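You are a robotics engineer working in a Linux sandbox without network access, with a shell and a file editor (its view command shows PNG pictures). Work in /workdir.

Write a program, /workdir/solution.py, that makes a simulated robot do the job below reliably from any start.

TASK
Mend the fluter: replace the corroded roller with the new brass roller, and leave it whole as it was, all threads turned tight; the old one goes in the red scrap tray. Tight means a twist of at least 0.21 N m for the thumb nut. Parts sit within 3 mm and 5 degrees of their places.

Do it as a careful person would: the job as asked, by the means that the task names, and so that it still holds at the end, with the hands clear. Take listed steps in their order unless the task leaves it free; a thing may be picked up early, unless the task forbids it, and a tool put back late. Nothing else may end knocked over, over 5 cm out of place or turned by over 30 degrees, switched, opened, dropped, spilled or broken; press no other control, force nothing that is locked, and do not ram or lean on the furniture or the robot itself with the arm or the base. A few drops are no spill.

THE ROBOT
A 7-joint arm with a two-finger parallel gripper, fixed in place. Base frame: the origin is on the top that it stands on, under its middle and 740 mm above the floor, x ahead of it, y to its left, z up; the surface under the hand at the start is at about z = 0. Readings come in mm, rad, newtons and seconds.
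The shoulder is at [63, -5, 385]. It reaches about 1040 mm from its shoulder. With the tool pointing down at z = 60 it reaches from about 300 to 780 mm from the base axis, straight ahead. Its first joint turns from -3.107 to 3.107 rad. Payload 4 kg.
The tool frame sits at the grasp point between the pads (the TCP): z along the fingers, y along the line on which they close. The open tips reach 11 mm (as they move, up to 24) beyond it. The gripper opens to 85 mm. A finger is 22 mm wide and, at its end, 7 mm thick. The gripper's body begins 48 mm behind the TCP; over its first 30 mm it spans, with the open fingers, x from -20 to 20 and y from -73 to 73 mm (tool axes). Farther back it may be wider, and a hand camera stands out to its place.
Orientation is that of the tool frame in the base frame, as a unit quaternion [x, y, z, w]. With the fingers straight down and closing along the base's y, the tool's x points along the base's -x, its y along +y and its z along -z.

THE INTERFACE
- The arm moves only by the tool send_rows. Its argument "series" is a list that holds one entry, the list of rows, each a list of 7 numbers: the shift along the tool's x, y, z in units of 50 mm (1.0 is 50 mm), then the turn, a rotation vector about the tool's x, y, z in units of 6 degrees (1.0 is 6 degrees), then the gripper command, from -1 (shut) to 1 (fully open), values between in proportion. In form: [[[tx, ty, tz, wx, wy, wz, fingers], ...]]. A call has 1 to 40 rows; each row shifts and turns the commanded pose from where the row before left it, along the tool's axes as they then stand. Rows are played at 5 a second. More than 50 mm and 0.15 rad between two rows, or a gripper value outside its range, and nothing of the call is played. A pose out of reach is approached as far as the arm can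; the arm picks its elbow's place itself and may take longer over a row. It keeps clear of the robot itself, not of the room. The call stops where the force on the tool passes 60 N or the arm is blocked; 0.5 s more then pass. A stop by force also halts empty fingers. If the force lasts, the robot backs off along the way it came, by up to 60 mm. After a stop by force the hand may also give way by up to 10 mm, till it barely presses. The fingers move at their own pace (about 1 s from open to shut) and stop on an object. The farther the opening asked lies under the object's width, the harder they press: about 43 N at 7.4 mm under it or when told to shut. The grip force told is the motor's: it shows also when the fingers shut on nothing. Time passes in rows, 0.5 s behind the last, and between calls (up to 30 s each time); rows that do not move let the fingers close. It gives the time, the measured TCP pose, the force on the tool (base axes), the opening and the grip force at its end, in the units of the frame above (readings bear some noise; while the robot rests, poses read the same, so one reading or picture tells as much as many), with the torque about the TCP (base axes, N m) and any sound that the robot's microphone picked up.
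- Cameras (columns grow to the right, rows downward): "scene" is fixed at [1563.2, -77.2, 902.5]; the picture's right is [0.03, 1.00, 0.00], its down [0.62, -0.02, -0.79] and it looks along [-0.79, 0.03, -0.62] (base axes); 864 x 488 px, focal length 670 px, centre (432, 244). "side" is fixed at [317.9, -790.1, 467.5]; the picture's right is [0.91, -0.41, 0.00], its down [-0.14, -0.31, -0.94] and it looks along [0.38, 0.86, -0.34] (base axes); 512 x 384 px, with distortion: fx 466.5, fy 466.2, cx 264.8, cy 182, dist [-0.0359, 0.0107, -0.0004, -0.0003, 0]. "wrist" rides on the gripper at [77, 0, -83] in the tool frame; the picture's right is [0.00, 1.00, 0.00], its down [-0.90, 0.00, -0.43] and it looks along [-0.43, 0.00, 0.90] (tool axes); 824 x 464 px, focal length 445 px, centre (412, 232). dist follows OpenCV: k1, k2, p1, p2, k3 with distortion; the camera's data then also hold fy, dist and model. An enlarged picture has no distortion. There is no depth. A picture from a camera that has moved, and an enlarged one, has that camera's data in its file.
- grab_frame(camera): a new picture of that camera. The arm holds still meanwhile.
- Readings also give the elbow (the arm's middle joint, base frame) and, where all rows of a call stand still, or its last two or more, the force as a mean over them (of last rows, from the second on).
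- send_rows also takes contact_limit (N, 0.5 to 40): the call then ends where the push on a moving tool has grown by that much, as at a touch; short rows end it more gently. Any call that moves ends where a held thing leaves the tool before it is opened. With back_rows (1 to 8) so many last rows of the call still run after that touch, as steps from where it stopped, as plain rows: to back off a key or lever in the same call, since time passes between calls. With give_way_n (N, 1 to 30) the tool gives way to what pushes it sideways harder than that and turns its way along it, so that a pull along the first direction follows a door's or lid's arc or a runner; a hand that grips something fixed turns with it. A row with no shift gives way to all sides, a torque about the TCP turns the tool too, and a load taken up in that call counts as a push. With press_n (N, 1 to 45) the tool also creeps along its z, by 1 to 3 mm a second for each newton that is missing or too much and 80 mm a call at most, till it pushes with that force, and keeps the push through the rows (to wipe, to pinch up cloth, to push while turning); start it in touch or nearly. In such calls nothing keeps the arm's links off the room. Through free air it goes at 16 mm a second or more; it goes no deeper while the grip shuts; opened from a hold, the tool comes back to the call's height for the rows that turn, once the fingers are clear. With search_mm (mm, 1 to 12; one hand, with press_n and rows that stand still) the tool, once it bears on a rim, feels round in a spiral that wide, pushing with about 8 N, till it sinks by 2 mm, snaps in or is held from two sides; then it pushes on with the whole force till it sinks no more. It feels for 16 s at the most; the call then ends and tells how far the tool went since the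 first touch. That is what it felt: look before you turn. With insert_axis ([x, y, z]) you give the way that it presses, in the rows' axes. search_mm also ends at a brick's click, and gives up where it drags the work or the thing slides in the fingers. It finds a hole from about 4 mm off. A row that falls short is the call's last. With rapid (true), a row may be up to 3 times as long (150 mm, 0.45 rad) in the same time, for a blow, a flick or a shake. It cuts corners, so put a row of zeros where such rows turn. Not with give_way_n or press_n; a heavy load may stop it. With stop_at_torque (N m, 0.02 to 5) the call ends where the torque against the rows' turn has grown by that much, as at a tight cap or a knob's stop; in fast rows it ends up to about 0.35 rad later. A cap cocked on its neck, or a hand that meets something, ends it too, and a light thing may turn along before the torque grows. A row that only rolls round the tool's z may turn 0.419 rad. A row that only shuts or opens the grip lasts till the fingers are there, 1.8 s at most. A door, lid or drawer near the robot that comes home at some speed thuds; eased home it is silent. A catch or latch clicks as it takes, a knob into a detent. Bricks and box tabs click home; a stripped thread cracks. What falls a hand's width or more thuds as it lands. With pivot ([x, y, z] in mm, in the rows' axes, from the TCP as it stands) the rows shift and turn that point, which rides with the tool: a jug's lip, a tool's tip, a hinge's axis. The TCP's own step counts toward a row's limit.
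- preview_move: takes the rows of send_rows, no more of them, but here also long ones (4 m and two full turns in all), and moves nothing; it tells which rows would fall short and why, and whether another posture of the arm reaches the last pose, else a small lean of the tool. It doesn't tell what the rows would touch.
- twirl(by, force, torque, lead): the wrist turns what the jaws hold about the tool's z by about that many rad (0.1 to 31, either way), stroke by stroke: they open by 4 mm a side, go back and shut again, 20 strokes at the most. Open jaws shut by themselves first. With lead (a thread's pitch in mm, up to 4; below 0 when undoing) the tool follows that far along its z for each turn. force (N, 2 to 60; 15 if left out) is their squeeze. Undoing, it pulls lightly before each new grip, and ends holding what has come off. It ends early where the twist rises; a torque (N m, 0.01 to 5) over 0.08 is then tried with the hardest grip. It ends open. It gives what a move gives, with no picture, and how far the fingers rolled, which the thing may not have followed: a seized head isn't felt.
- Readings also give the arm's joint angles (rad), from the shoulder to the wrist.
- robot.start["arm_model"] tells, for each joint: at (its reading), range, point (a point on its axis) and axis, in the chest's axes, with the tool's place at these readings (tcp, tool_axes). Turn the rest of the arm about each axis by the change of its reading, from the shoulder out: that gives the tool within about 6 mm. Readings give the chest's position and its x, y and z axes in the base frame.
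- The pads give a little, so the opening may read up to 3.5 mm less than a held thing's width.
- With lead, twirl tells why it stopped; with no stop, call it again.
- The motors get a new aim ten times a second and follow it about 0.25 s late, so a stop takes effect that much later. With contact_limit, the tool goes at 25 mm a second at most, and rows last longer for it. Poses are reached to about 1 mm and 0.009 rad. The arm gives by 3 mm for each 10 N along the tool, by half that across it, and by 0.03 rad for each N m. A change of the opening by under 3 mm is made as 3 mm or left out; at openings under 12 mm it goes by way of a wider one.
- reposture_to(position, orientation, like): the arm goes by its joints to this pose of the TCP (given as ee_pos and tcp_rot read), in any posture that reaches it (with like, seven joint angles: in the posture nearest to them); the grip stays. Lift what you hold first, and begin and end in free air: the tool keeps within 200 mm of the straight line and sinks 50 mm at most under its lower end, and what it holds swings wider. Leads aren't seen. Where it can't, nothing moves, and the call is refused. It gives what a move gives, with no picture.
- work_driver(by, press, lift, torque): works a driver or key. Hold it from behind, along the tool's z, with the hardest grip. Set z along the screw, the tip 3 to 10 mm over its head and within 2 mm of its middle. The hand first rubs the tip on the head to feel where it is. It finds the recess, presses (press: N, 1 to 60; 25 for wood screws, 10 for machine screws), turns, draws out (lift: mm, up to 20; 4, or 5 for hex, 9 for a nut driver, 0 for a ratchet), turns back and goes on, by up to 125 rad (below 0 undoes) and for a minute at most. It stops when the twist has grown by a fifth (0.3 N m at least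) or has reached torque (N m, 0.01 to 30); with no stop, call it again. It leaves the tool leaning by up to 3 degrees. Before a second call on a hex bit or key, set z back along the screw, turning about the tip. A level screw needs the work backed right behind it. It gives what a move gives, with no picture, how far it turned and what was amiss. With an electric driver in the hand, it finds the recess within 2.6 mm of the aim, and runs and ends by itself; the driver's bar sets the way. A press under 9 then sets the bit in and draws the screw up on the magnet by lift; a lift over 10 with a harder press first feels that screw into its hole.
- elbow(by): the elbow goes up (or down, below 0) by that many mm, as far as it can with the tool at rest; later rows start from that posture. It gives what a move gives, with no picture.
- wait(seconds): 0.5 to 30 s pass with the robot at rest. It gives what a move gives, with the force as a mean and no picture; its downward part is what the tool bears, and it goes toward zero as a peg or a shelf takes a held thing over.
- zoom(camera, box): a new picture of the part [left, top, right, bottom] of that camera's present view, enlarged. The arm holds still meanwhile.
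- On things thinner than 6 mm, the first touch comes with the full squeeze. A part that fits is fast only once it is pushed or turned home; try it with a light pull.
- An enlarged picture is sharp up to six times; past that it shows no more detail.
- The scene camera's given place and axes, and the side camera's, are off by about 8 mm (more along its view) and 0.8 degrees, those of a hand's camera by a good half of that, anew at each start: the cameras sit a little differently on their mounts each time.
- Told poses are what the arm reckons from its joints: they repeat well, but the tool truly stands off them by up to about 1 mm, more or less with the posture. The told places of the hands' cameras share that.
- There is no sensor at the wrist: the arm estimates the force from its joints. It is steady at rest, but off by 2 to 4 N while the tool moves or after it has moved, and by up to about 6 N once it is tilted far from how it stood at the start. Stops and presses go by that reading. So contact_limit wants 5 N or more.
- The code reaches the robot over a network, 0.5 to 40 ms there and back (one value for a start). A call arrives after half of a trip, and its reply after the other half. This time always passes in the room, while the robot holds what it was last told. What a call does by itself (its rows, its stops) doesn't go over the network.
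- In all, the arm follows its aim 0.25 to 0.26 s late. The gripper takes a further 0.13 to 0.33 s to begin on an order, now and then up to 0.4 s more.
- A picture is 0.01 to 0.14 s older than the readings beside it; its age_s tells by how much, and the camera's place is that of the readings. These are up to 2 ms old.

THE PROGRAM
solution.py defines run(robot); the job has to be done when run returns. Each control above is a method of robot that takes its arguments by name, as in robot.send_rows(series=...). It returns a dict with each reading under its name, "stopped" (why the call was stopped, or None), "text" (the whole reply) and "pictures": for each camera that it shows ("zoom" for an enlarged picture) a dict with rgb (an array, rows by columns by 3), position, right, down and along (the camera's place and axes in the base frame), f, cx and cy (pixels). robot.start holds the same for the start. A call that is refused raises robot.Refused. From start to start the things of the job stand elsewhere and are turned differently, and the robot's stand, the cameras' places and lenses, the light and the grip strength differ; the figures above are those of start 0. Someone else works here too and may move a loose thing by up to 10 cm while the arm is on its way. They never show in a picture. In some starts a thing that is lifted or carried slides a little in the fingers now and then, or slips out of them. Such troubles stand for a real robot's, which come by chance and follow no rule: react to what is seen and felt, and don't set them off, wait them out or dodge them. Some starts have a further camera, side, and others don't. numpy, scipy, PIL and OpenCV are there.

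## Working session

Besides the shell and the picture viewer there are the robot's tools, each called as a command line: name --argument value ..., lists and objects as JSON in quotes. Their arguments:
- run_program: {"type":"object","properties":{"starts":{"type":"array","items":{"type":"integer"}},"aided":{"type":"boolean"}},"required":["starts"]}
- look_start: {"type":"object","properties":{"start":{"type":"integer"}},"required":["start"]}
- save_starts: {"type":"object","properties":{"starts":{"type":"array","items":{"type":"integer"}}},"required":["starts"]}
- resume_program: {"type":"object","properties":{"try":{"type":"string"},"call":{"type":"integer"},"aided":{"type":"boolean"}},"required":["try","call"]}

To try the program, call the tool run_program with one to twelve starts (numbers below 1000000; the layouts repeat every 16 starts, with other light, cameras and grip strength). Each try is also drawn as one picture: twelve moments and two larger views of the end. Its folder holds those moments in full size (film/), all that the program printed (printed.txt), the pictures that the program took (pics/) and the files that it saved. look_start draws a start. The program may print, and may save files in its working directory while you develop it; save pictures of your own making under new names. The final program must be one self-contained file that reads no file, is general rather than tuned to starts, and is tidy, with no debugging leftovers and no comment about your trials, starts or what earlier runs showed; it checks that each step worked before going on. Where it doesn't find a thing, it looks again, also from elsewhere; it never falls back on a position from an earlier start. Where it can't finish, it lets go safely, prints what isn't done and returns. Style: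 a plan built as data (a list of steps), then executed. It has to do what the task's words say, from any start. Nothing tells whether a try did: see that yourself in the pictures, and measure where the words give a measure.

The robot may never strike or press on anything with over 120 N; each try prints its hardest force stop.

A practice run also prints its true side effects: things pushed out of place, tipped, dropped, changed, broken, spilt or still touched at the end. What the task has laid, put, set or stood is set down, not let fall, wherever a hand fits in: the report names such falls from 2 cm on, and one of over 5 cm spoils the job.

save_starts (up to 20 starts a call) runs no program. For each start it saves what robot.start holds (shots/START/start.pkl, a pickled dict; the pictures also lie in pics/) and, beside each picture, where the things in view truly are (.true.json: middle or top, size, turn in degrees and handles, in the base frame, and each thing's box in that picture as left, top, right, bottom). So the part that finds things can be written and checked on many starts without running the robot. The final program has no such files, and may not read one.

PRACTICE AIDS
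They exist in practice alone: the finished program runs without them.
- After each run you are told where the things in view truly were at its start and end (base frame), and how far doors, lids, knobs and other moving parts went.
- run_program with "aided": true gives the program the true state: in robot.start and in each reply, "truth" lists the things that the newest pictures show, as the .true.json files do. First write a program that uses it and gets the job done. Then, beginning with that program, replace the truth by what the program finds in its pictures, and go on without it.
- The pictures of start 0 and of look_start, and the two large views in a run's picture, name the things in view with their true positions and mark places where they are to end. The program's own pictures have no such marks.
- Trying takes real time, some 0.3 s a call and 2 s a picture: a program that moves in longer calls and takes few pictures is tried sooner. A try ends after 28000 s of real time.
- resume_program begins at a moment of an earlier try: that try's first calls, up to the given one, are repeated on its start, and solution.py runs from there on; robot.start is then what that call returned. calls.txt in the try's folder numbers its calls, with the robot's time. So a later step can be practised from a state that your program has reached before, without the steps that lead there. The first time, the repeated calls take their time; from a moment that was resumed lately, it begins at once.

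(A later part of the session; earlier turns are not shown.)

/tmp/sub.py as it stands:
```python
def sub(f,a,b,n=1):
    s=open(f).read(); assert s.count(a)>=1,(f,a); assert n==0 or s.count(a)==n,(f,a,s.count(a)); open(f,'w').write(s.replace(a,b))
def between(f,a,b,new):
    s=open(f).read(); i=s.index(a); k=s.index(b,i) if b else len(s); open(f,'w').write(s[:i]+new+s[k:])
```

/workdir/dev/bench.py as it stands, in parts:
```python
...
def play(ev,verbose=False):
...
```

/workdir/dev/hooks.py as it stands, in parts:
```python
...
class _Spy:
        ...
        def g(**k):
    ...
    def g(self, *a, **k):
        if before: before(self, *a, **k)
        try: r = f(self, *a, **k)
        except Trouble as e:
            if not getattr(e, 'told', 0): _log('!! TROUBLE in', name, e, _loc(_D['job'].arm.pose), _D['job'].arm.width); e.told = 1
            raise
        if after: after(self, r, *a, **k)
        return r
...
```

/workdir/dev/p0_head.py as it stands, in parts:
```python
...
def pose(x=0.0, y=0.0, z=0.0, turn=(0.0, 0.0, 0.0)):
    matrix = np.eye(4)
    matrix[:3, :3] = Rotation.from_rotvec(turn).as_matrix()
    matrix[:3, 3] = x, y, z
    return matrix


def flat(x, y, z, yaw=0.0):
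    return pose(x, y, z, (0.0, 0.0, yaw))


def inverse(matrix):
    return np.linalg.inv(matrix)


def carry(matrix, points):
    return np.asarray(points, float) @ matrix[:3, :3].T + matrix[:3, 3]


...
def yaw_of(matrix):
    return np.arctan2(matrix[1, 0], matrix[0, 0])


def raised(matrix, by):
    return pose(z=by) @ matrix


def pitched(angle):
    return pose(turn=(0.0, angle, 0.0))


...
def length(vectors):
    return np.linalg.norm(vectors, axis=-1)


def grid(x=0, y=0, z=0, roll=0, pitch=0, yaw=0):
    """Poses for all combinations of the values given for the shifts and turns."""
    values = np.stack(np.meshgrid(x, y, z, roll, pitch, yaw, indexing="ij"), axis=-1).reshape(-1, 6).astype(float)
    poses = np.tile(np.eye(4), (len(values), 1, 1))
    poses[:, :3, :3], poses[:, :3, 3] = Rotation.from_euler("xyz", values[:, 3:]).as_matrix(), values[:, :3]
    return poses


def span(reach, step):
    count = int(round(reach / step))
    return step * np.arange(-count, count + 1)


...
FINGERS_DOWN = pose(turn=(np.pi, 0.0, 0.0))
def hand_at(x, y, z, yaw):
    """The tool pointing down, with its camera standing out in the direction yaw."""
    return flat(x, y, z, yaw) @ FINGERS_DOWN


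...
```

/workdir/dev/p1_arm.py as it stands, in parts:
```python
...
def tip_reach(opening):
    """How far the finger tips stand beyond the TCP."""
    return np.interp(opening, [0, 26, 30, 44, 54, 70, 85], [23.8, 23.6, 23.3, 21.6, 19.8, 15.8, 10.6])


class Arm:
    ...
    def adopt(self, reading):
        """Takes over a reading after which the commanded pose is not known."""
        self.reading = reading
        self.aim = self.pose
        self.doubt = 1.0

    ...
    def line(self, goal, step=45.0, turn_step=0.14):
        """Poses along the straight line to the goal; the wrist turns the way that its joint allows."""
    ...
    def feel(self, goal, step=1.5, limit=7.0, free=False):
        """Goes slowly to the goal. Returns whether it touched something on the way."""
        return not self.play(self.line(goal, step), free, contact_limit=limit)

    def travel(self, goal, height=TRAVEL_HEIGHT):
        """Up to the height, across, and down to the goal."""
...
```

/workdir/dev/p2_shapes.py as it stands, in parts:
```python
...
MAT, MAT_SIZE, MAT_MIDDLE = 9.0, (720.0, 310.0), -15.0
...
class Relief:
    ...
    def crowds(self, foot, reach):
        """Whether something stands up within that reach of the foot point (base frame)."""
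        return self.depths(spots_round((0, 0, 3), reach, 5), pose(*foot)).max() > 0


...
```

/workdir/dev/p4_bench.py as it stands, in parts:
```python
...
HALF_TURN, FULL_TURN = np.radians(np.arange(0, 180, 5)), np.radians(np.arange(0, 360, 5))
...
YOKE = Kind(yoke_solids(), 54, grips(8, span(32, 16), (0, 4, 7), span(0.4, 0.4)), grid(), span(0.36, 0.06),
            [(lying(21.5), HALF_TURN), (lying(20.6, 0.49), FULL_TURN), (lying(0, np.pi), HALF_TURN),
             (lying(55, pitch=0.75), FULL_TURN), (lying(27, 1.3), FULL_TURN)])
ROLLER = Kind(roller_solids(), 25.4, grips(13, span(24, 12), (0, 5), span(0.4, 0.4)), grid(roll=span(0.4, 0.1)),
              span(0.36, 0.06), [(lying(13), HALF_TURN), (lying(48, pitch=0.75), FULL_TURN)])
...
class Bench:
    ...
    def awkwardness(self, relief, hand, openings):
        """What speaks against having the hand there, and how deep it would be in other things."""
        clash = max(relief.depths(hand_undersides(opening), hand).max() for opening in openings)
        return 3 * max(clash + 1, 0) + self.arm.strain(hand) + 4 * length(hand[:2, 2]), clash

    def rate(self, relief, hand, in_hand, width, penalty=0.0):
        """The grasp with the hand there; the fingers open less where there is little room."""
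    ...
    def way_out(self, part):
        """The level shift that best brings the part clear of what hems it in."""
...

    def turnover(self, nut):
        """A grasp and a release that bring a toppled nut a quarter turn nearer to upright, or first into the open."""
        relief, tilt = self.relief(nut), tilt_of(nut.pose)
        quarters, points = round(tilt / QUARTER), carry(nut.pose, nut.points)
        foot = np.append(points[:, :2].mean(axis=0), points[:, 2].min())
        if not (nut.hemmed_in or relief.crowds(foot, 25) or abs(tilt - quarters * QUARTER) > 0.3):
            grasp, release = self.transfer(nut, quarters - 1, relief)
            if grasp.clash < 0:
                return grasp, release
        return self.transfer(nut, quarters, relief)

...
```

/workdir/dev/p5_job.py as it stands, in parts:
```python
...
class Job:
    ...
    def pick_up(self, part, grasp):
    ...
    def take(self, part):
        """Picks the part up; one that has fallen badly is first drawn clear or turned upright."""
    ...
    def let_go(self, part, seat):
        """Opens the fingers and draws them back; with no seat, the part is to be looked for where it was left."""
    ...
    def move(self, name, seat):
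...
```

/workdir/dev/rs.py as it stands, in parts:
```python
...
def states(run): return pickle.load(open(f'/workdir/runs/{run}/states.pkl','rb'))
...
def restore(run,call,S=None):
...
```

```bash
cd /workdir; cat dev/p5_job.py; cat dev/hooks.py
```

```text
# ----------------------------------------------------------------------------------------------
# The steps
# ----------------------------------------------------------------------------------------------

THREAD_PITCH = 1.25
STROKE = 5.0
STROKE_RISE = THREAD_PITCH * STROKE / (2 * np.pi)
TIGHTENING_TORQUE = 0.33
NUT_OPENING = 42.0
HOPELESS = 100.0
NUDGES = [pose(radius * np.cos(angle), radius * np.sin(angle))
          for ring in (1.4, 2.6) for radius, angle in [(0, 0), *product([ring], np.radians([0, 180, 60, 240, 120, 300]))]]
ATTEMPTS = 12


class Job:
    """Each step starts from what it finds, so that it can be tried again after a mishap."""

    def __init__(self, robot):
        self.robot = robot
        self.arm = Arm(robot)
        self.bench = Bench(robot, self.arm)

    @property
    def held(self):
        return next((part for part in self.bench.parts if part.held), None)

    # Finding

    def grasp(self, part):
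        return self.bench.grasp(part, part.pose, self.bench.relief(part))

    def inspect(self, thing):
        """Looks at the thing from close above its pose. Returns how well it shows there."""
        if thing is self.bench.tray:
            along = 0.0 if abs(wrap(yaw_of(self.arm.aim) - yaw_of(thing.pose))) < np.pi / 2 else np.pi
            beside = self.bench.board.pose[:3, 1] * 95
            self.arm.travel(pose(*beside) @ thing.pose @ hand_at(0, 0, 175, along) @ pose(30))
        else:
            hand, self.arm.opening = self.bench.viewpoint(thing)
            self.arm.travel(hand)
        view, before = self.bench.look(), thing.pose
        self.bench.follow_frame(view)
        evidence = self.bench.settle(thing, view)
        if evidence < BARELY_SEEN:
            thing.pose = before
        return evidence

    def search(self, thing):
        """Looks for the thing from one lookout after another, till the views agree. Returns the evidence."""
        if self.held is None:
            self.arm.opening = FULL_OPENING
        views, evidence = [], 0.0
        for lookout in self.bench.lookouts(thing):
            self.arm.travel(self.arm.unwrung(self.arm.within_reach(lookout)))
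            views.append(self.bench.look())
            if len(views) > 1:
                evidence = self.bench.spot(thing, views)
            if evidence > (SURELY_SEEN if len(views) < 4 else CLEARLY_SEEN):
                break
        return evidence

    def find(self, thing):
        """Measures the thing's pose, searching where it is not at its last one."""
        if thing.missed or self.inspect(thing) < CLEARLY_SEEN:
            sighted = self.search(thing)
            if thing.missed or sighted + self.inspect(thing) < CLEARLY_SEEN + BARELY_SEEN + 0.05:
                thing.missed = True
                raise Trouble("the %s is not to be seen" % thing.name)
        if thing.seat and not self.bench.sits(thing, thing.seat):
            thing.seat = None

    # Taking

    def draw_clear(self, part):
        """Rolls or slides the part a little away from what hems it in, with the shut finger tips on its top."""
        way, relief = self.bench.way_out(part), self.bench.relief(part)
        way /= length(way)
        rolling = way - part.pose[:3, 0] * (way @ part.pose[:3, 0]) if part.kind.slopes is ROLLER.slopes else 0 * way
        top = carry(part.pose, part.solids[0].centre) + (0, 0, part.solids[0].half[2] + tip_reach(0)) - 5 * rolling
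        start = min((hand_at(*top, np.arctan2(way[1], way[0]) + turn) for turn in (0, np.pi)),
                    key=lambda hand: self.bench.awkwardness(relief, hand, [0])[0])
        self.arm.opening = 0.0
        self.arm.travel(raised(start, 45))
        self.arm.feel(raised(start, -8), 3.0, limit=5.0)
        self.arm.play(self.arm.line(pose(*13 * (way + rolling) * (1, 1, 0)) @ self.arm.aim, 3.0), False, press_n=7.0)
        self.arm.adopt(self.arm.reading)
        self.arm.move(raised(self.arm.aim, 20), 5.0)
        part.pose, part.hemmed_in = pose(*13 * way) @ part.pose, False

    def reach_for(self, part, grasp):
        """Brings the open fingers round the part."""
        if grasp.cost > HOPELESS:
            raise Trouble("the hand cannot get at the %s" % part.name)
        part.width, self.arm.opening = grasp.width, grasp.opening
        self.arm.travel(grasp.hand @ pose(z=-APPROACH))
        if self.arm.feel(grasp.hand, 4.0, free=True) and self.arm.pose[2, 3] > grasp.hand[2, 3] + 2.5:
            part.missed = part.hemmed_in = True
            self.arm.fail(grasp.hand, "the fingers met something on their way to the %s" % part.name)

    def close_on(self, part, opening=0.0):
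        self.arm.grip(opening)
        if not self.is_gripped(part):
            part.missed = True
            raise Trouble("the %s is not between the fingers" % part.name)

    def is_gripped(self, part):
        return abs(self.arm.width - part.width) < 3 and self.arm.reading["gripper_force"] > 8

    def check_grip(self, part):
        if not self.is_gripped(part):
            raise Trouble("the %s slipped out of the fingers" % part.name)

    def lift(self, part, grasp):
        """Draws the gripped part out of its seat or from under the yoke, gently at first."""
        overhung = part.kind is NUT and self.bench.relief(part).overhangs(part.points, part.pose)
        way_out = self.bench.way_out(part) if overhung else None
        part.held, part.hemmed_in, part.tried_in_vain, part.pose = True, False, [], grasp.in_hand
        if overhung:
            self.arm.move(raised(pose(*way_out) @ self.arm.aim, 4), 4.0, free=False)
        rise = max(part.carried_at - self.arm.aim[2, 3], 13)
        height = self.arm.aim[2, 3] + rise
        self.arm.move(raised(self.arm.aim, min(rise, 20)), 4.0, free=False)
        self.arm.rise(height, 12.0)
        self.check_grip(part)

    def pick_up(self, part, grasp):
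        try:
            self.reach_for(part, grasp)
            self.close_on(part)
        except Trouble:
            part.missed = True
            part.tried_in_vain.append(part.pose)
            raise
        self.lift(part, grasp)

    def turn_over(self, nut, grasp, release):
        self.pick_up(nut, grasp)
        self.arm.travel(raised(release, 20))
        self.arm.feel(raised(release, -3), 1.5, limit=5.0)
        self.let_go(nut, None)

    def take(self, part):
        """Picks the part up; one that has fallen badly is first drawn clear or turned upright."""
        draws = 0
        for _ in range(8):
            if part.kind is YOKE and part.pose[2, 2] < -0.5:
                part.missed = True
                raise Trouble("the yoke lies upside down")
            toppled = part.kind is NUT and tilt_of(part.pose) > TOPPLED
            grasp, release = self.bench.turnover(part) if toppled else (self.grasp(part), None)
            if part.seat is None and (grasp.clash > 0.5 or part.hemmed_in and not toppled) and draws < 3:
                draws += 1
                self.draw_clear(part)
            elif toppled:
                self.turn_over(part, grasp, release)
            else:
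                return self.pick_up(part, grasp)
            self.find(part)
        raise Trouble("the fingers do not get round the %s" % part.name)

    # Putting

    def lower(self, part, seat):
        """Lowers the held part into the seat. Returns whether it went all the way down."""
        hover = SEATS[seat].hover
        if SEATS[seat].on == "tray":
            self.find(self.bench.tray)
        self.arm.travel(raised(self.bench.release(part, seat), hover), part.carried_at)
        view = self.bench.look()
        self.check_grip(part)
        if self.bench.measure_held(part, view) < BARELY_SEEN and seat != part.rest:
            raise Trouble("the %s lies askew in the fingers" % part.name)
        if SEATS[seat].on == "frame":
            self.bench.follow_frame(view)
        goal = self.bench.release(part, seat)
        self.arm.descend(raised(goal, hover - 5))
        return self.feel_into(goal, *((0.5, 2.3) if seat.endswith("stud") else (4.0, 4.0)))

    def feel_into(self, goal, surely_in, possibly_in):
        """Touches down at and round the goal, till the held part sinks deep enough, or clearly deeper than beside."""
        heights = []
        for nudge in NUDGES:
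            if heights:
                self.arm.move(raised(goal @ nudge, heights[-1] + 4), 3.0, free=False)
            self.arm.feel(raised(goal @ nudge, -4), 1.5)
            heights.append(self.arm.pose[2, 3] - goal[2, 3])
            if heights[-1] < np.clip(max(heights) - 2.3, surely_in, possibly_in):
                return True
        return False

    def let_go(self, part, seat):
        """Opens the fingers and draws them back; with no seat, the part is to be looked for where it was left."""
        self.arm.grip(part.width + RELEASE)
        left = self.arm.pose @ part.pose
        part.held, part.missed, part.seat = False, seat is None, seat
        part.pose = left if seat is None else self.bench.seat_pose(seat)
        part.pose[:2, 3] = left[:2, 3]
        self.arm.move(self.arm.within_reach(self.arm.aim @ pose(z=-30)), 10.0)

    def put(self, part, seat):
        for _ in range(2):
            if self.lower(part, seat):
                return self.let_go(part, seat)
            self.arm.rise(part.carried_at, 10.0)
        raise Trouble("the %s does not go into the %s" % (part.name, seat))

    def lay_aside(self, part):
        """Sets the part down at its rest; where it cannot be fitted in there, just as it hangs in the fingers."""
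        try:
            if self.lower(part, part.rest):
                return self.let_go(part, part.rest)
        except Trouble:
            self.check_grip(part)
            above = self.arm.aim.copy()
            above[:3, 3] = *self.bench.seat_pose(part.rest)[:2, 3], TRAVEL_HEIGHT
            self.arm.travel(above)
            self.arm.feel(raised(self.arm.aim, -TRAVEL_HEIGHT), 4.0)
        self.let_go(part, None)

    def recover(self):
        """Leaves the hand empty and clear of the work."""
        self.arm.rest()
        part = self.held
        if part is not None and self.is_gripped(part):
            self.lay_aside(part)
        elif part is not None:
            part.held, part.missed, part.pose = False, True, self.arm.pose @ part.pose
        self.arm.grip(min(self.arm.width + RELEASE, FULL_OPENING))
        self.arm.move(self.arm.within_reach(self.arm.aim @ pose(z=-20)), 10.0)
        self.arm.rise(TRAVEL_HEIGHT, 10.0)

    # Threads

    def wind(self, to):
        """Turns the hand round its axis, so that the wrist has room for a stroke."""
        self.arm.roll(self.arm.wrist_turn() - to)

    def comes_off(self):
        """Tries the gripped nut with a light pull."""
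        start, height = self.arm.aim, self.arm.pose[2, 3]
        self.arm.move(raised(start, 3), 1.0, free=False)
        if self.arm.pose[2, 3] - height > 2:
            return True
        self.arm.move(start, 1.5, free=False)
        return False

    def keep_level(self, nut):
        rise = nut.pose[2, 3] + NUT_BELOW - self.arm.aim[2, 3]
        if abs(rise) > 0.7:
            self.arm.move(raised(self.arm.aim, rise), free=False)

    def run_down(self, nut):
        """Turns the nut down in long strokes, till it is near the yoke or binds."""
        turned = True
        while turned and nut.pose[2, 3] > NUT_TIGHT + 1.5:
            self.wind(STROKE / 2)
            self.close_on(nut, NUT.width - 3.4)
            turned = self.arm.roll(STROKE, STROKE_RISE + 0.3, stop_at_torque=0.36)
            nut.pose = raised(nut.pose, -STROKE_RISE)
            self.arm.grip(NUT_OPENING)
            self.keep_level(nut)

    def twist_home(self):
        """Turns on till the twist rises. Returns whether it has reached the tightening torque."""
        for _ in range(4):
            self.arm.adopt(self.robot.twirl(by=15, force=15, lead=THREAD_PITCH, torque=TIGHTENING_TORQUE))
            stopped, self.arm.opening = self.arm.reading["stopped"], NUT_OPENING
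            self.arm.rest()
            if "rose to the torque" in (stopped or ""):
                return True
            if self.arm.pose[2, 3] < NUT_TIGHT + NUT_BELOW - 3:
                break
        return False

    def touch_top(self, nut):
        """The height of the nut's upper face, as the shut finger tips feel it."""
        self.arm.grip(0.0)
        self.arm.feel(raised(self.arm.aim, NUT_TIGHT - 4 + tip_reach(0) - self.arm.aim[2, 3]), 1.5, limit=5.0)
        height = self.arm.pose[2, 3] - tip_reach(0)
        self.arm.move(raised(self.arm.aim, 15), 5.0)
        return height

    # Steps of the plan

    def survey(self):
        self.arm.opening = FULL_OPENING
        self.arm.rise(340)
        for camera in [name for name in ("scene", "side") if name in self.robot.start["pictures"]]:
            if any(self.bench.survey(guess) for guess in self.bench.board_guesses(camera)[:3]):
                return
        raise Trouble("the fluter is not to be seen")

    def move(self, name, seat):
        part = self.bench.named[name]
        for _ in range(3):
            if not part.held:
                self.find(part)
                if part.seat == seat or (part.hemmed_in and self.bench.sits(part, seat)):
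                    part.seat = seat
                    return
                self.take(part)
            self.put(part, seat)
        raise Trouble("the %s does not stay in the %s" % (name, seat))

    def unscrew(self, name):
        nut = self.bench.named[name]
        self.find(nut)
        if nut.seat is None or SEATS[nut.seat].on != "frame":
            return
        grasp = self.grasp(nut)
        self.reach_for(nut, grasp)
        for _ in range(14):
            self.wind(-STROKE / 2)
            self.close_on(nut)
            self.arm.roll(-STROKE, -STROKE_RISE)
            nut.pose = raised(nut.pose, min(STROKE_RISE, NUT_FREE - nut.pose[2, 3]))
            if nut.pose[2, 3] > NUT_FREE - 0.5 and self.comes_off():
                return self.lift(nut, grasp)
            self.arm.grip(NUT_OPENING)
            self.keep_level(nut)
        raise Trouble("the %s does not come off" % name)

    def tighten(self, name, stud):
        """Screws the nut home; one that does not come tight on the yoke is taken off for a new start."""
        nut = self.bench.named[name]
        if nut.missed or nut.seat != stud:
            self.move(name, stud)
        self.reach_for(nut, self.grasp(nut))
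        self.run_down(nut)
        tight = self.twist_home()
        self.arm.move(raised(self.arm.aim, 30), 10.0)
        nut.pose = raised(nut.pose, self.touch_top(nut) - nut.pose[2, 3])
        self.find(nut)
        if nut.seat != stud or not tight or nut.pose[2, 3] > NUT_TIGHT + 2.5:
            self.unscrew(name)
            raise Trouble("the %s does not come tight" % name)

    def confirm(self, name, seat):
        """Looks afresh at the part and at what it lies in, and puts it back if they have come apart."""
        self.find(self.bench.named[SEATS[seat].on])
        self.move(name, seat)

    def withdraw(self):
        self.arm.travel(self.bench.board.pose @ hand_at(0, -90, 340, -np.pi / 2), 340)

    def attempt(self, action, *things):
        """Does one step, recovering from mishaps. Returns None, or what kept it from being done."""
        trouble, self.arm.failed_poses = None, []
        for _ in range(ATTEMPTS):
            try:
                if trouble is not None:
                    self.recover()
                action(self, *things)
                return None
            except (Trouble, self.robot.Refused) as mishap:
                trouble = mishap
        return trouble


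# ----------------------------------------------------------------------------------------------
# The plan
# ----------------------------------------------------------------------------------------------

PLAN = [
    (Job.survey,),
    (Job.unscrew, "knob-side nut"),
    (Job.move, "knob-side nut", "knob-side mat"),
    (Job.unscrew, "far nut"),
    (Job.move, "far nut", "far mat"),
    (Job.move, "yoke", "bars"),
    (Job.move, "top roller", "left cradle"),
    (Job.move, "corroded roller", "scrap tray"),
    (Job.move, "brass roller", "lower bearings"),
    (Job.move, "top roller", "upper bearings"),
    (Job.move, "yoke", "top of the frame"),
    (Job.move, "knob-side nut", "knob-side stud"),
    (Job.tighten, "knob-side nut", "knob-side stud"),
    (Job.move, "far nut", "far stud"),
    (Job.tighten, "far nut", "far stud"),
    (Job.confirm, "corroded roller", "scrap tray"),
    (Job.withdraw,),
]


def run(robot):
    job = Job(robot)
    for number, step in enumerate(PLAN):
        trouble = job.attempt(*step)
        if trouble is not None:
            job.attempt(Job.recover)
            print("Stopped: %s. Not done:" % trouble)
            for action, *things in PLAN[number:]:
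                print("  %s %s" % (action.__name__, ": ".join(things)))
            return
    print("The fluter is mended, and the corroded roller lies in the scrap tray.")

# ---------------- development hooks (not part of the final program) ----------------
import pickle, time, traceback
_D = dict(job=None, n=0, truth=None, calls=0)
_TN = {'yoke': 'green yoke', 'top roller': 'top roller', 'corroded roller': 'corroded roller', 'brass roller': 'new brass roller',
       'tray': 'red scrap tray', 'frame': 'fluter frame', 'knob-side nut': 'thumb nut', 'far nut': 'thumb nut'}
_OFF = {'yoke': (0, 0, -10.75), 'top roller': (9.5, 0, 0), 'tray': (0, 0, 13), 'frame': (0, 0, 60), 'knob-side nut': (0, 0, -7), 'far nut': (0, 0, -7)}
def _r(v, d=1): return [round(float(x), d) for x in v]
def _log(*x):
    with open('log.txt', 'a') as f: print('%4d %6.1f' % (_D['calls'], _D['job'].arm.reading['clock']), *x, file=f)
def _loc(m):
    m = inverse(_D['job'].bench.board.pose) @ m
    return _r([*m[:3, 3], np.degrees(yaw_of(m)), np.degrees(np.arcsin(np.clip(m[2, 0], -1, 1)))])
def _err(b):
    j = _D['job']; p = j.arm.pose @ b.pose if b.held else b.pose
    ts = [t for t in (_D['truth'] or []) if t['name'] == _TN[b.name] and 'centre' in t]
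    if not ts: return ''
    c = carry(p, _OFF.get(b.name, (0, 0, 0)))
    t = min(ts, key=lambda t: length(c - t['centre']))
    e = j.bench.board.pose[:3, :3].T @ (c - t['centre'])
    return 'ERR %s yaw %.1f tilt %s' % (_r(e), np.degrees(wrap(2 * (yaw_of(p) - np.radians(t['yaw']))) / 2), t.get('tilt'))
class _Spy:
    def __init__(s, robot): s._r = robot; s.start = robot.start; s.Refused = robot.Refused
    def __getattr__(s, name):
        f = getattr(s._r, name)
        def g(**k):
            try: r = f(**k)
            except s.Refused as e:
                _log('   REFUSED', name, str(e)[:300]); raise
            _D['calls'] += 1
            if 'joint angles' in r:
                a = np.array(r['joint angles']); _D['lo'] = np.minimum(_D.get('lo', a), a); _D['hi'] = np.maximum(_D.get('hi', a), a)
            if r.get('pictures') and 'truth' in r: _D['truth'] = r['truth']
            if name == 'twirl': _log('   twirl', r['text'][r['text'].find('fingers rolled'):].replace('\n', ' | ')[:200], r['ee_pos'])
            elif name == 'reposture_to': _log('   REPOSTURE', _D.get('joints'), '->', r['joint angles'], r['stopped'])
            elif r.get('stopped') and 'changed by as much' not in r['stopped']: _log('   STOP', r['stopped'][:140], r['ft_force'])
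            elif 'out of reach' in r['text']: _log('   REACH', [l for l in r['text'].split('\n') if 'out of reach' in l])
            _D['joints'] = r.get('joint angles', _D.get('joints'))
            if 'sound' in r['text']: _log('   SOUND', [l for l in r['text'].split('\n') if 'sound' in l])
            return r
        return g
def _wrap(cls, name, after=None, before=None):
    f = getattr(cls, name)
    def g(self, *a, **k):
        if before: before(self, *a, **k)
        try: r = f(self, *a, **k)
        except Trouble as e:
            if not getattr(e, 'told', 0): _log('!! TROUBLE in', name, e, _loc(_D['job'].arm.pose), _D['job'].arm.width); e.told = 1
            raise
        if after: after(self, r, *a, **k)
        return r
    g.__name__ = name; setattr(cls, name, g)
def _state():
    j = _D['job']; b = j.bench
    return dict(bodies={x.name: {k: v for k, v in x.__dict__.items() if k in ('pose', 'held', 'seat', 'missed', 'hemmed_in')} for x in b.bodies}, mounts=list(b.mounts), mount_error=b.mount_error,
                aim=j.arm.aim, opening=j.arm.opening, doubt=j.arm.doubt, tool=j.arm.pose, width=j.arm.width, truth=_D['truth'], step=_D.get('step'))
_STATES = {}
def _save():
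    _STATES[_D['calls']] = copy.deepcopy(_state()); pickle.dump(_STATES, open('states.pkl', 'wb'))
_wrap(Bench, 'look', lambda s, r: _save())
_wrap(Bench, 'survey', lambda s, r, g: _log('survey', r, _r([*s.board.pose[:2, 3], np.degrees(yaw_of(s.board.pose))]), 'E', _r(change_from(np.eye(4), s.mount_error) * [1, 1, 1, 1e3, 1e3, 1e3]), _err(s.frame)))
_wrap(Bench, 'spot', lambda s, r, t, *a: _log('  spot', t.name, len(a[0]), '%.2f' % r, _loc(t.pose), 'up %.2f' % t.pose[2, 2], _err(t)))
_wrap(Job, 'inspect', lambda s, r, t: _log('  inspect', t.name, '%.2f' % r, _loc(t.pose), _err(t), '| F', _loc(s.bench.frame.pose)[:4], _err(s.bench.frame)[:30]))
_wrap(Bench, 'measure_held', lambda s, r, p, v: _log('  held', p.name, '%.2f' % r, _r([*p.pose[:3, 3], np.degrees(np.arcsin(p.pose[2, 0]))]), _err(p)))
_wrap(Arm, 'feel', lambda s, r, *a, **k: _log('    feel', r, _loc(s.pose), 'goal z %.1f' % a[0][2, 3], s.reading['ft_force']))
_wrap(Job, 'close_on', lambda s, r, p, *a: _log('    grip', s.arm.width, s.arm.reading['gripper_force'], _loc(s.arm.pose)) if p.kind is not NUT or p.seat is None or SEATS[p.seat].on != 'frame' else 0)
_wrap(Job, 'comes_off', lambda s, r: _log('    comes_off', r, _loc(s.arm.pose)))
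_wrap(Job, 'lower', lambda s, r, p, seat: _log('  lower', p.name, seat, r, '| F', _loc(s.bench.frame.pose)[:4], _err(s.bench.frame)[:30]))
_wrap(Job, 'draw_clear', lambda s, r, p: _log('  draw_clear', p.name, _loc(p.pose), _loc(s.arm.pose)))
_wrap(Job, 'reach_for', before=lambda s, p, g: _log('    grasp cost %.1f clash %.1f' % g[:2], _r([*g.in_hand[:3, 3], np.degrees(np.arcsin(g.in_hand[2, 0]))]), 'open', g.opening, 'lean %.0f' % np.degrees(np.pi - tilt_of(g.hand))))
_wrap(Job, 'turn_over', lambda s, r, p, g, rel: _log('  turn_over', _loc(rel), _loc(p.pose), 'up %.2f' % p.pose[2, 2], _r(s.arm.reading['joint angles'], 2)))
_wrap(Job, 'touch_top', lambda s, r, p: _log('  touch_top %.1f' % r, s.arm.reading['ft_force']))
for _n in ('find', 'lift', 'put', 'take', 'recover'): _wrap(Job, _n)
_init = Job.__init__
def _job_init(self, robot):
    _init(self, robot); _D['job'] = self
    if RESUME:
        st = pickle.loads(RESUME); _D['calls'] = RESUME_CALL
        for n, d in st['bodies'].items(): self.bench.named[n].__dict__.update(d)
        self.bench.mounts, self.bench.mount_error = st['mounts'], st['mount_error']
        self.arm.aim, self.arm.opening, self.arm.doubt = st['aim'], st['opening'], st['doubt']
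        del PLAN[:st['step']]; _D['step'] = st['step'] - 1
Job.__init__ = _job_init
_attempt = Job.attempt
def _job_attempt(self, action, *things):
    _D['step'] = _D.get('step', -1) + 1
    _log('STEP', _D['step'], action.__name__, *things, _r(self.arm.reading['joint angles'], 1)); _save()
    r = _attempt(self, action, *things)
    if r is not None: _log('!! FAILED', r)
    return r
Job.attempt = _job_attempt
_run = run
def run(robot):
    _D['truth'] = robot.start.get('truth')
    try: _run(_Spy(robot))
    except Exception: _log('!! CRASH', traceback.format_exc()); raise
    _log('END', _r(_D['lo'], 2), _r(_D['hi'], 2))
```

```bash
cd /workdir; cat dev/x_drop.py dev/x_flip.py dev/x_seat.py dev/lg.sh dev/rs.py; cat /tmp/d7.py; cat /tmp/sub.py; for f in p2_shapes.py p4_bench.py p5_job.py; do diff dev/old5/$f dev/$f | wc -l; done
```

```text
# deliberate drops: once in each carrying step, at a random point of the way
_DR = dict(step=None, left=None, rng=None, open_from=None)
_play = Arm.play
def _drop_play(self, poses, free=True, **options):
    j = _D['job']; part = j.held if j else None
    if _DR['rng'] is None: _DR['rng'] = np.random.default_rng(int(abs(sum(self.robot.start['pictures']['wrist']['rgb'].sum(axis=(0, 1))))) + SEED)
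    if part is not None and _DR['step'] != _D['step'] and not (_D['step'] in (2, 4)) :
        _DR['step'] = _D['step']
        total = {1: 230, 3: 230, 11: 235, 13: 235, 5: 420, 10: 420, 6: 440, 9: 440, 7: 520, 8: 440}.get(_D['step'], 0)
        _DR['left'] = _DR['rng'].uniform(15, total) if total and _DR['rng'].uniform() < CHANCE else None
    if part is None or _DR['left'] is None: return _play(self, poses, free, **options)
    way = np.cumsum(length(np.diff([p[:3, 3] for p in [self.aim] + poses], axis=0)))
    if way[-1] < _DR['left']:
        _DR['left'] -= way[-1]; return _play(self, poses, free, **options)
    k = int(np.searchsorted(way, _DR['left'])); _DR['left'] = None
    path = [self.aim] + poses[:k + 2]
    rows = [self.row(a, b) for a, b in zip(path, path[1:])]
    for r in rows[k:]: r[6] = min(1.0, 2 * (part.kind.width + 22) / 85 - 1)
    rows += [[0, 0, 0, 0, 0, 0, rows[-1][6]]] * 2
    self.robot.send_rows(series=[rows[:40]])
    self.adopt(self.robot.send_rows(series=[[[0, 0, 0, 0, 0, 0, rows[-1][6]]]]))
    self.opening = part.kind.width + 22
    _log('!! DROP', part.name, _loc(path[k + 1]))
    raise Trouble("dropped")
Arm.play = _drop_play
SEED = 3
CHANCE = 0.5
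# a wrong belief about the tray, as if it had been moved
_att2 = Job.attempt
def _tray_attempt(self, action, *things):
    if things == ("corroded roller", "scrap tray") and action.__name__ == 'move':
        a = _DR['rng'].uniform(0, 6.28); self.bench.tray.pose = pose(80 * np.cos(a), 80 * np.sin(a)) @ self.bench.tray.pose
    return _att2(self, action, *things)
Job.attempt = _tray_attempt

def _flip(job, name):
    nut = job.bench.named[name]; job.find(nut)
    nut.pose = nut.pose @ pose(z=-9) @ FINGERS_DOWN
    for _ in range(2):
        g, r = job.bench.turnover(nut)
        job.turn_over(nut, g, raised(r, -5 * _))
    _log('FLIPPED')
PLAN[11:] = [(_flip, 'knob-side nut'), PLAN[11], PLAN[12], (_flip, 'far nut'), PLAN[13], PLAN[14], PLAN[15], PLAN[16]]

# experiment: how a nut seats on the stud
def _exp(self):
    nut = self.bench.named["knob-side nut"]; seat = "knob-side stud"
    self.find(nut); self.take(nut)
    for x, y, z in ((0, 0, 0), (0, 0, -2), (1.5, 0, 0), (0, 1.5, 0), (-1.5, -1.5, 0), (2, 2, -1.5), (-2.5, 1, -1.5), (0, -1, -2)):
        self.arm.travel(raised(self.bench.release(nut, seat), 16), 149)
        view = self.bench.look(); self.bench.measure_held(nut, view); self.bench.follow_frame(view)
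        goal = raised(self.bench.release(nut, seat) @ pose(x, y), z)
        self.arm.descend(raised(goal, 11))
        _log('EXP', x, y, z, self.feel_into(goal, 0.5, 2.3), _loc(self.arm.pose), _err(self.bench.frame))
        self.arm.move(raised(self.arm.aim, 12), 3.0, free=False)
_exp.__name__ = 'exp'
PLAN[11:] = [(_exp,)]
ATTEMPTS = 1
#!/bin/bash
# short log of a run
grep -E "${2:-STEP|DROP|spot|TROUBLE|draw_clear|STOP|REACH|REFUSED|REPOSTURE|turn_over|touch_top|FAILED|CRASH|held|lower}" /workdir/runs/$1/log.txt | sed -e 's/| F .*//' -e 's/ in lower dropped.*//' -e 's/, /,/g' | grep -v '!! TROUBLE$' | tr -s ' ' | cut -c1-150
# replay saved states offline
from lib import *
import pickle,json,types
class FakeRobot:
    class Refused(Exception): pass
    def __init__(s): s.start=pickle.load(open('/workdir/shots/0/start.pkl','rb'))
def states(run): return pickle.load(open(f'/workdir/runs/{run}/states.pkl','rb'))
def picture(run,call):
    calls=[int(l.split()[0]) for l in open(f'/workdir/runs/{run}/calls.txt') if 'grab_frame' in l]
    fs=sorted((f for f in glob.glob(f'/workdir/runs/{run}/pics/*.json') if 'true' not in f and not os.path.basename(f).startswith('000')),key=lambda f:int(os.path.basename(f).split('_')[0]))
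    if call not in calls: raise IndexError
    f=fs[calls.index(call)-len(calls)]; p=json.load(open(f))
    p['rgb']=cv2.imread(f[:-4]+'png')[...,::-1]; return p
def restore(run,call,S=None):
    st=(S or states(run))[call]; j=Job(FakeRobot()); b=j.bench
    for n,d in st['bodies'].items(): b.named[n].__dict__.update(copy.deepcopy(d))
    b.mounts,b.mount_error=st['mounts'],st['mount_error']; j.arm.aim=st['aim']
    j.arm.reading=dict(j.arm.reading,ee_pos=st['tool'][:3,3],tcp_rot=Rotation.from_matrix(st['tool'][:3,:3]).as_quat(),width=st['width'])
    try:
        v=View(picture(run,call),nudged(np.eye(4),np.median(b.mounts,axis=0)),st['width']); v.camera=v.told@b.mount_error
    except IndexError: v=None
    return j,v,st
TN={'yoke':'green yoke','top roller':'top roller','corroded roller':'corroded roller','brass roller':'new brass roller','tray':'red scrap tray','frame':'fluter frame','knob-side nut':'thumb nut','far nut':'thumb nut'}
OFF={'yoke':(0,0,-10.75),'top roller':(9.5,0,0),'tray':(0,0,13),'frame':(0,0,60),'knob-side nut':(0,0,-7),'far nut':(0,0,-7)}
def true_pose(st,b):
    ts=[t for t in st['truth'] or [] if t['name']==TN[b.name] and 'centre' in t]
    if not ts: return None
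    p=st['tool']@b.pose if b.held else b.pose
    t=min(ts,key=lambda t:length(p[:3,3]-t['centre']))
    return flat(*t['centre'],np.radians(t['yaw']))@pose(*-np.array(OFF.get(b.name,(0,0,0))))
import sys,time; sys.path.insert(0,'/workdir/dev')
from rs import *
run='027_start28'; S=states(run)
j,_,st=restore(run,405,S); b=j.bench; n=b.named['far nut']; n.missed=False; n.seat=None
B=b.board.pose; loc=lambda m:np.round((inverse(B)@m)[:3,3],1)
def report(tag):
    t=time.time(); h,o=b.viewpoint(n); r=b.relief(n)
    top=tilt_of(n.pose)>TOPPLED
    g,rel=b.turnover(n) if top else (j.grasp(n),None)
    w=b.way_out(n) if r.overhangs(n.points,n.pose) else np.zeros(3)
    print(tag,'view yaw %.0f sight %.2f'%(np.degrees(yaw_of(inverse(B)@h)),b.sight(n,h)),'cost %.1f clash %.1f w %.0f open %.0f'%(g.cost,g.clash,g.width,g.opening),loc(g.hand),'z',np.round(B[:3,:3].T@g.hand[:3,2],2),'out',np.round(B[:3,:3].T@w),'%.0fs'%(time.time()-t))
print(loc(n.pose@pose(z=-7)),B[:3,:3].T@n.pose[:3,2]); report('real')
for s in (1,-1):
  for u,v in ((0,25),(0,32),(-30,30),(30,40)):
    n.pose=B@pose(u,s*v,35); report(('flat',u,s*v))
  for u,v in ((0,26),(-25,32)):
    n.pose=B@pose(u,s*v,21)@FINGERS_DOWN; report(('over',u,s*v))
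  for u,v,a in ((0,27,0),(0,30,45),(0,22,90),(25,30,135)):
    n.pose=B@flat(u,s*v,35.6,np.radians(a))@pitched(QUARTER)@pose(z=7); report(('rim',u,s*v,a))
def sub(f,a,b,n=1):
    s=open(f).read(); assert s.count(a)>=1,(f,a); assert n==0 or s.count(a)==n,(f,a,s.count(a)); open(f,'w').write(s.replace(a,b))
def between(f,a,b,new):
    s=open(f).read(); i=s.index(a); k=s.index(b,i) if b else len(s); open(f,'w').write(s[:i]+new+s[k:])
43
90
36
```

```bash
cd /workdir; cp -r dev/old5 /tmp/old5_copy; mkdir -p dev/old6 && cp dev/p*.py dev/old6/; cat > /tmp/e1.py <<'EOF'
import sys; sys.path.insert(0,'/tmp')
from sub import *
f4,f5='/workdir/dev/p4_bench.py','/workdir/dev/p5_job.py'
sub(f4,'''    def turnover(self, nut):''','''    def fingertips(self, part, beside):
        """The pose that has the shut finger tips on the part's top, so far beside its middle."""
        relief, solid = self.relief(part), part.solids[0]
        top = carry(part.pose, solid.centre) + beside + (0, 0, solid.half[1 if abs(part.pose[2, 2]) < 0.6 else 2])
        hands = [flat(*top, yaw_of(part.pose) + heading) @ pitched(lean) @ hand_at(-12 * lean, 0, tip_reach(0), yaw)
                 for heading, lean, yaw in product(FULL_TURN[::6], (0, 0.3, 0.6), (0, np.pi))]
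        return min(hands, key=lambda hand: self.awkwardness(relief, hand, [0])[0])

    def somersault(self, yoke):
        """A grasp at one end of an upturned yoke, and the hand's arc that lays it over its other end."""
        relief, face = self.relief(yoke), yoke.pose @ pose(z=-9) @ FINGERS_DOWN
        feet = [middle @ pose(-72) for middle in self.board.pose @ grid(span(200, 50), (-80, -40, 0, 40), MAT,
                                                                          yaw=FULL_TURN[::6])
                if not any(relief.crowds(carry(middle, (x, 0, 0)), 30) for x in (-50, 0, 50))]
        choices = []
        for lean, yaw in product((0.6, 0.8), (0, np.pi)):
            grips = [end @ pose(60) @ pitched(lean) @ hand_at(0, 0, tip_reach(YOKE.width) - 2, yaw)
                     for end in grid(yaw=(0, np.pi))]
            grasp = min((self.rate(relief, face @ grip, inverse(face @ grip) @ yoke.pose, YOKE.width)
                         for grip in grips), key=lambda take: take.cost)
            arc = [pose(130 * np.cos(slope), 0, 130 * np.sin(slope)) @ pitched(1.8 - lean)
                   @ hand_at(0, 0, tip_reach(YOKE.width) - 2, yaw + np.pi) for slope in np.linspace(1.34, 0.17, 24)]
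            for foot in feet:
                cost = max(self.awkwardness(relief, foot @ hand, [YOKE.width])[0] for hand in arc[::23])
                choices.append((grasp.cost + cost, grasp, list(foot @ arc)))
        return min(choices, key=lambda choice: choice[0])[1:]

    def turnover(self, nut):''')
between(f5,'''        way, relief = self.bench.way_out(part), self.bench.relief(part)''','''        part.pose, part.hemmed_in = pose(*13 * way)''','''        way = self.bench.way_out(part)
        way /= length(way)
        rolling = way - part.pose[:3, 0] * (way @ part.pose[:3, 0]) if part.kind.slopes is ROLLER.slopes else 0 * way
        start = self.bench.fingertips(part, -5 * rolling)
        self.arm.opening = 0.0
        self.arm.travel(start @ pose(z=-45))
        self.arm.feel(start @ pose(z=8), 3.0, limit=5.0)
        self.arm.play(self.arm.line(pose(*13 * (way + rolling) * (1, 1, 0)) @ self.arm.aim, 3.0), False,
                      press_n=7.0, insert_axis=(-start[2, :3]).tolist())
        self.arm.adopt(self.arm.reading)
        self.arm.move(self.arm.aim @ pose(z=-20), 5.0)
''')
EOF
python3 /tmp/e1.py; grep -n "YOKE = " -A3 dev/p4_bench.py; ls runs | tail -30; cat runs/014_start2/log.txt | grep -E "STEP|yoke" | cut -c1-150 | head -30
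```

```text
44:YOKE = Kind(yoke_solids(), 54, grips(8, span(32, 16), (0, 4, 7), span(0.4, 0.4)), grid(), span(0.36, 0.06),
45-            [(lying(21.5), HALF_TURN), (lying(20.6, 0.49), FULL_TURN), (lying(0, np.pi), HALF_TURN),
46-             (lying(55, pitch=0.75), FULL_TURN), (lying(27, 1.3), FULL_TURN)])
47-ROLLER = Kind(roller_solids(), 25.4, grips(13, span(24, 12), (0, 5), span(0.4, 0.4)), grid(roll=span(0.4, 0.1)),
022_start14
022_start18
022_start23
022_start3
022_start5
023_start32
023_start33
023_start34
023_start35
023_start36
023_start37
023_start38
023_start39
023_start40
023_start41
023_start42
023_start43
024_start2
025_start2
026_start2
027_start1
027_start10
027_start16
027_start19
027_start25
027_start28
027_start30
027_start4
027_start6
027_start7cat: runs/014_start2/log.txt: No such file or directory
```

```bash
cd /workdir; ls runs | tr '\n' ' '; echo; ls runs/014_start2 runs/026_start2 runs/023_start34; grep -c . runs/023_start*/log.txt; grep -c TROUBLE runs/023_start*/log.txt; df -h . | tail -1
```

```text
002_start4 003_start4 004_start4 005_start4 006_start4 007_start4 008_start4 009_start0 009_start10 009_start11 011_start0 011_start1 012_start0 013_start0 014_start10 014_start11 014_start12 014_start13 014_start2 014_start3 014_start4 014_start5 014_start6 014_start7 014_start8 014_start9 015_start2 016_start2 017_start2 018_start2 019_start2 020_start0 020_start1 020_start10 020_start14 020_start15 020_start20 020_start3 020_start9 021_start14 021_start17 021_start18 021_start23 021_start24 021_start26 021_start3 021_start9 022_start0 022_start10 022_start12 022_start14 022_start18 022_start23 022_start3 022_start5 023_start32 023_start33 023_start34 023_start35 023_start36 023_start37 023_start38 023_start39 023_start40 023_start41 023_start42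 023_start43 024_start2 025_start2 026_start2 027_start1 027_start10 027_start16 027_start19 027_start25 027_start28 027_start30 027_start4 027_start6 027_start7 
runs/014_start2:
calls.txt
film
film.png
pics
printed.txt
solution.py
states.pkl

runs/023_start34:
calls.txt
film
film.png
log.txt
pics
printed.txt
solution.py
states.pkl

runs/026_start2:
calls.txt
film
film.png
log.txt
pics
printed.txt
solution.py
states.pkl
runs/023_start32/log.txt:187
runs/023_start33/log.txt:185
runs/023_start34/log.txt:192
runs/023_start35/log.txt:167
runs/023_start36/log.txt:161
runs/023_start37/log.txt:223
runs/023_start38/log.txt:158
runs/023_start39/log.txt:179
runs/023_start40/log.txt:172
runs/023_start41/log.txt:235
runs/023_start42/log.txt:161
runs/023_start43/log.txt:158
runs/023_start32/log.txt:0
runs/023_start33/log.txt:3
runs/023_start34/log.txt:0
runs/023_start35/log.txt:1
runs/023_start36/log.txt:0
runs/023_start37/log.txt:14
runs/023_start38/log.txt:0
runs/023_start39/log.txt:2
runs/023_start40/log.txt:1
runs/023_start41/log.txt:3
runs/023_start42/log.txt:0
runs/023_start43/log.txt:0
/dev/vda        252G  4.3G   77G   6% /
```

```bash
cd /workdir; cat > /tmp/e2.py <<'EOF'
import sys; sys.path.insert(0,'/tmp')
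from sub import *
f4,f5='/workdir/dev/p4_bench.py','/workdir/dev/p5_job.py'
between(f4,'''    def somersault(self, yoke):''','''    def turnover(self, nut):''','''    def somersault(self, yoke):
        """A grasp at one end of an upturned yoke, and the hand's arc that lays it over its other end."""
        relief, faces = self.relief(yoke), yoke.pose @ pose(z=-9) @ FINGERS_DOWN @ grid(yaw=(0, np.pi))
        middles = self.board.pose @ grid(span(200, 50), (-100, -60, -20, 20), MAT, yaw=FULL_TURN[::6])
        feet = [middle @ pose(-72) for middle in middles
                if not any(relief.crowds(carry(middle, (x, 0, 0)), 32) for x in (-50, 0, 50))]
        choices = []
        for lean, yaw in product((0.7, 0.85), (0, np.pi)):
            tips = hand_at(0, 0, tip_reach(YOKE.width) - 1, yaw)
            grasp = min((self.rate(relief, hand, inverse(hand) @ yoke.pose, YOKE.width)
                         for hand in faces @ pose(60) @ pitched(lean) @ tips), key=lambda take: take.cost)
            arc = [pose(132 * np.cos(slope), 0, 132 * np.sin(slope)) @ pitched(1.0) @ flat(0, 0, 0, np.pi) @ tips
                   for slope in np.linspace(np.pi - 1.0 - lean, 0.11, 24)]
            choices += [(grasp.cost + max(self.awkwardness(relief, foot @ hand, [YOKE.width])[0] for hand in arc[::23]),
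                         grasp, list(foot @ arc)) for foot in feet]
        return min(choices, key=lambda choice: choice[0])[1:]

''')
sub(f5,'''    def take(self, part):''','''    def somersault(self, yoke, grasp, arc):
        """Stands the upturned yoke on its end and lays it down beyond; it swivels between the pads meanwhile."""
        self.pick_up(yoke, grasp)
        self.arm.travel(raised(arc[0], 30), 260)
        self.arm.feel(raised(arc[0], -8), 2.0, limit=5.0)
        self.arm.play(arc[2:], False, contact_limit=25.0)
        yoke.pose = inverse(self.arm.pose) @ flat(*carry(arc[-1], (0, 0, 20))[:2], 30, yaw_of(arc[-1]))
        self.let_go(yoke, None)

    def take(self, part):''')
EOF
python3 /tmp/e2.py
cat > /tmp/d8.py <<'EOF'
import sys,time; sys.path.insert(0,'/workdir/dev')
from rs import *
for run in ('023_start32','023_start34','023_start42'):
    S=states(run); call=min(c for c,s in S.items() if s['step']==6)
    j,_,st=restore(run,call,S); b=j.bench; y=b.named['yoke']; B=b.board.pose
    loc=lambda m:np.round((inverse(B)@m)[:3,3],0)
    for u,v,a in ((-235,-5,0),(-150,-80,0.2),(-140,0,1.5),(0,-100,0.3),(140,0,1.2)):
        y.pose=B@flat(u,v,9 if u!=-235 else 25.5,a)@FINGERS_DOWN
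        t=time.time(); g,arc=b.somersault(y); r=b.relief(y)
        print(run,call,(u,v,a),'cost %.1f clash %.1f'%g[:2],loc(g.hand),np.round(B[:3,:3].T@g.hand[:3,2],2),loc(arc[0]),loc(arc[-1]),np.round(B[:3,:3].T@arc[0][:3,2],2),[np.round(b.awkwardness(r,h,[54]),1) for h in arc[::23]],'%.1fs'%(time.time()-t))
EOF
python3 /tmp/d8.py; cat dev/lib.py
```

```text
023_start32 131 (-235, -5, 0) cost 2.7 clash -18.3 [-307.   -5.   49.] [ 0.64 -0.   -0.76] [-161. -100.  150.] [-275. -100.   34.] [ 0.84 -0.   -0.54] [array([   4.4, -121.9]), array([ 4.1, -5.5])] 0.3s
023_start32 131 (-150, -80, 0.2) cost 2.8 clash -1.8 [-221.  -94.   32.] [ 0.63  0.13 -0.76] [-161. -100.  150.] [-275. -100.   34.] [ 0.84 -0.   -0.54] [array([   4.4, -121.9]), array([ 4.1, -5.5])] 0.3s
023_start32 131 (-140, 0, 1.5) cost 43.5 clash -1.8 [-145.  -72.   32.] [ 0.05  0.64 -0.76] [-161. -100.  150.] [-275. -100.   34.] [ 0.84 -0.   -0.54] [array([   4.4, -121.9]), array([ 4.1, -5.5])] 0.3s
023_start32 131 (0, -100, 0.3) cost 2.8 clash -1.8 [ -69. -121.   32.] [ 0.62  0.19 -0.76] [-161. -100.  150.] [-275. -100.   34.] [ 0.84 -0.   -0.54] [array([   4.4, -121.9]), array([ 4.1, -5.5])] 0.3s
023_start32 131 (140, 0, 1.2) cost 121.5 clash 38.4 [166.  67.  32.] [-0.23 -0.6  -0.76] [-161. -100.  150.] [-275. -100.   34.] [ 0.84  0.   -0.54] [array([   3.8, -105.9]), array([11. ,  1.5])] 0.3s
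023_start34 132 (-235, -5, 0) cost 2.7 clash -18.3 [-307.   -5.   49.] [ 0.64 -0.   -0.76] [ -66. -120.  150.] [-165.  -62.   34.] [ 0.73 -0.42 -0.54] [array([   4.2, -121.9]), array([ 4.8, -5.5])] 0.3s
023_start34 132 (-150, -80, 0.2) cost 2.8 clash -1.8 [-221.  -94.   32.] [ 0.63  0.13 -0.76] [ -66. -120.  150.] [-165.  -62.   34.] [ 0.73 -0.42 -0.54] [array([   4.2, -121.9]), array([ 4.8, -5.5])] 0.3s
023_start34 132 (-140, 0, 1.5) cost 27.6 clash -1.8 [-145.  -72.   32.] [ 0.05  0.64 -0.76] [ -66. -120.  150.] [-165.  -62.   34.] [ 0.73 -0.42 -0.54] [array([   4.2, -121.9]), array([ 4.8, -5.5])] 0.3s
023_start34 132 (0, -100, 0.3) cost 2.8 clash -1.8 [ -69. -121.   32.] [ 0.62  0.19 -0.76] [ -66. -120.  150.] [-165.  -62.   34.] [ 0.73 -0.42 -0.54] [array([   4.2, -121.9]), array([ 4.8, -5.5])] 0.3s
023_start34 132 (140, 0, 1.2) cost 121.4 clash 38.4 [166.  67.  32.] [-0.23 -0.6  -0.76] [-161. -100.  150.] [-275. -100.   34.] [ 0.84  0.   -0.54] [array([   4.4, -105.9]), array([11. ,  1.5])] 0.3s
023_start42 140 (-235, -5, 0) cost 23.1 clash 4.7 [-163.   -5.   49.] [-0.64 -0.   -0.76] [-134.  -80.  150.] [ -35. -138.   34.] [-0.73  0.42 -0.54] [array([   4.2, -105.9]), array([38.2,  1.5])] 0.3s
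023_start42 140 (-150, -80, 0.2) cost 153.6 clash 48.6 [-79. -66.  32.] [-0.63 -0.13 -0.76] [-139. -100.  150.] [ -25. -100.   34.] [-0.84  0.   -0.54] [array([   8. , -121.9]), array([ 7.5, -5.5])] 0.3s
023_start42 140 (-140, 0, 1.5) cost 197.3 clash -1.8 [-145.  -72.   32.] [ 0.05  0.64 -0.76] [-139. -100.  150.] [ -25. -100.   34.] [-0.84  0.   -0.54] [array([   8. , -121.9]), array([ 7.5, -5.5])] 0.3s
023_start42 140 (0, -100, 0.3) cost 160.7 clash 49.0 [ 69. -79.  32.] [-0.62 -0.19 -0.76] [-139. -100.  150.] [ -25. -100.   34.] [-0.84  0.   -0.54] [array([   8. , -121.9]), array([ 7.5, -5.5])] 0.3s
023_start42 140 (140, 0, 1.2) cost 90.4 clash 6.9 [114. -67.  32.] [ 0.23  0.6  -0.76] [-139. -100.  150.] [ -25. -100.   34.] [-0.84  0.   -0.54] [array([   8. , -121.9]), array([ 7.5, -5.5])] 0.3s
import sys,os,glob
_d=os.path.dirname(os.path.abspath(__file__))
for _f in sorted(glob.glob(_d+'/p[0-9]_*.py')): exec(compile(open(_f).read(),_f,'exec'))
from ld import ld,sheet
np.set_printoptions(suppress=True,linewidth=170,precision=2)
def draw(view,bodies,others,sc=1,reach=2):
    im=cv2.resize(np.clip(view.image,0,255).astype(np.uint8),None,fx=sc,fy=sc,interpolation=cv2.INTER_CUBIC)
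    for b in bodies:
        _,_,px,n=view.outline(b,others); o,s=view.edges_near(px,n,reach)
        for p,oo,ss in zip(px,o,s):
            c=(0,255,255) if ss>0 and abs(oo)<1.5 else (255,0,255)
            cv2.circle(im,tuple(int(round(x)) for x in ((p+0.5)*sc-0.5)*16),16,c,-1,cv2.LINE_AA,4)
    return im
```

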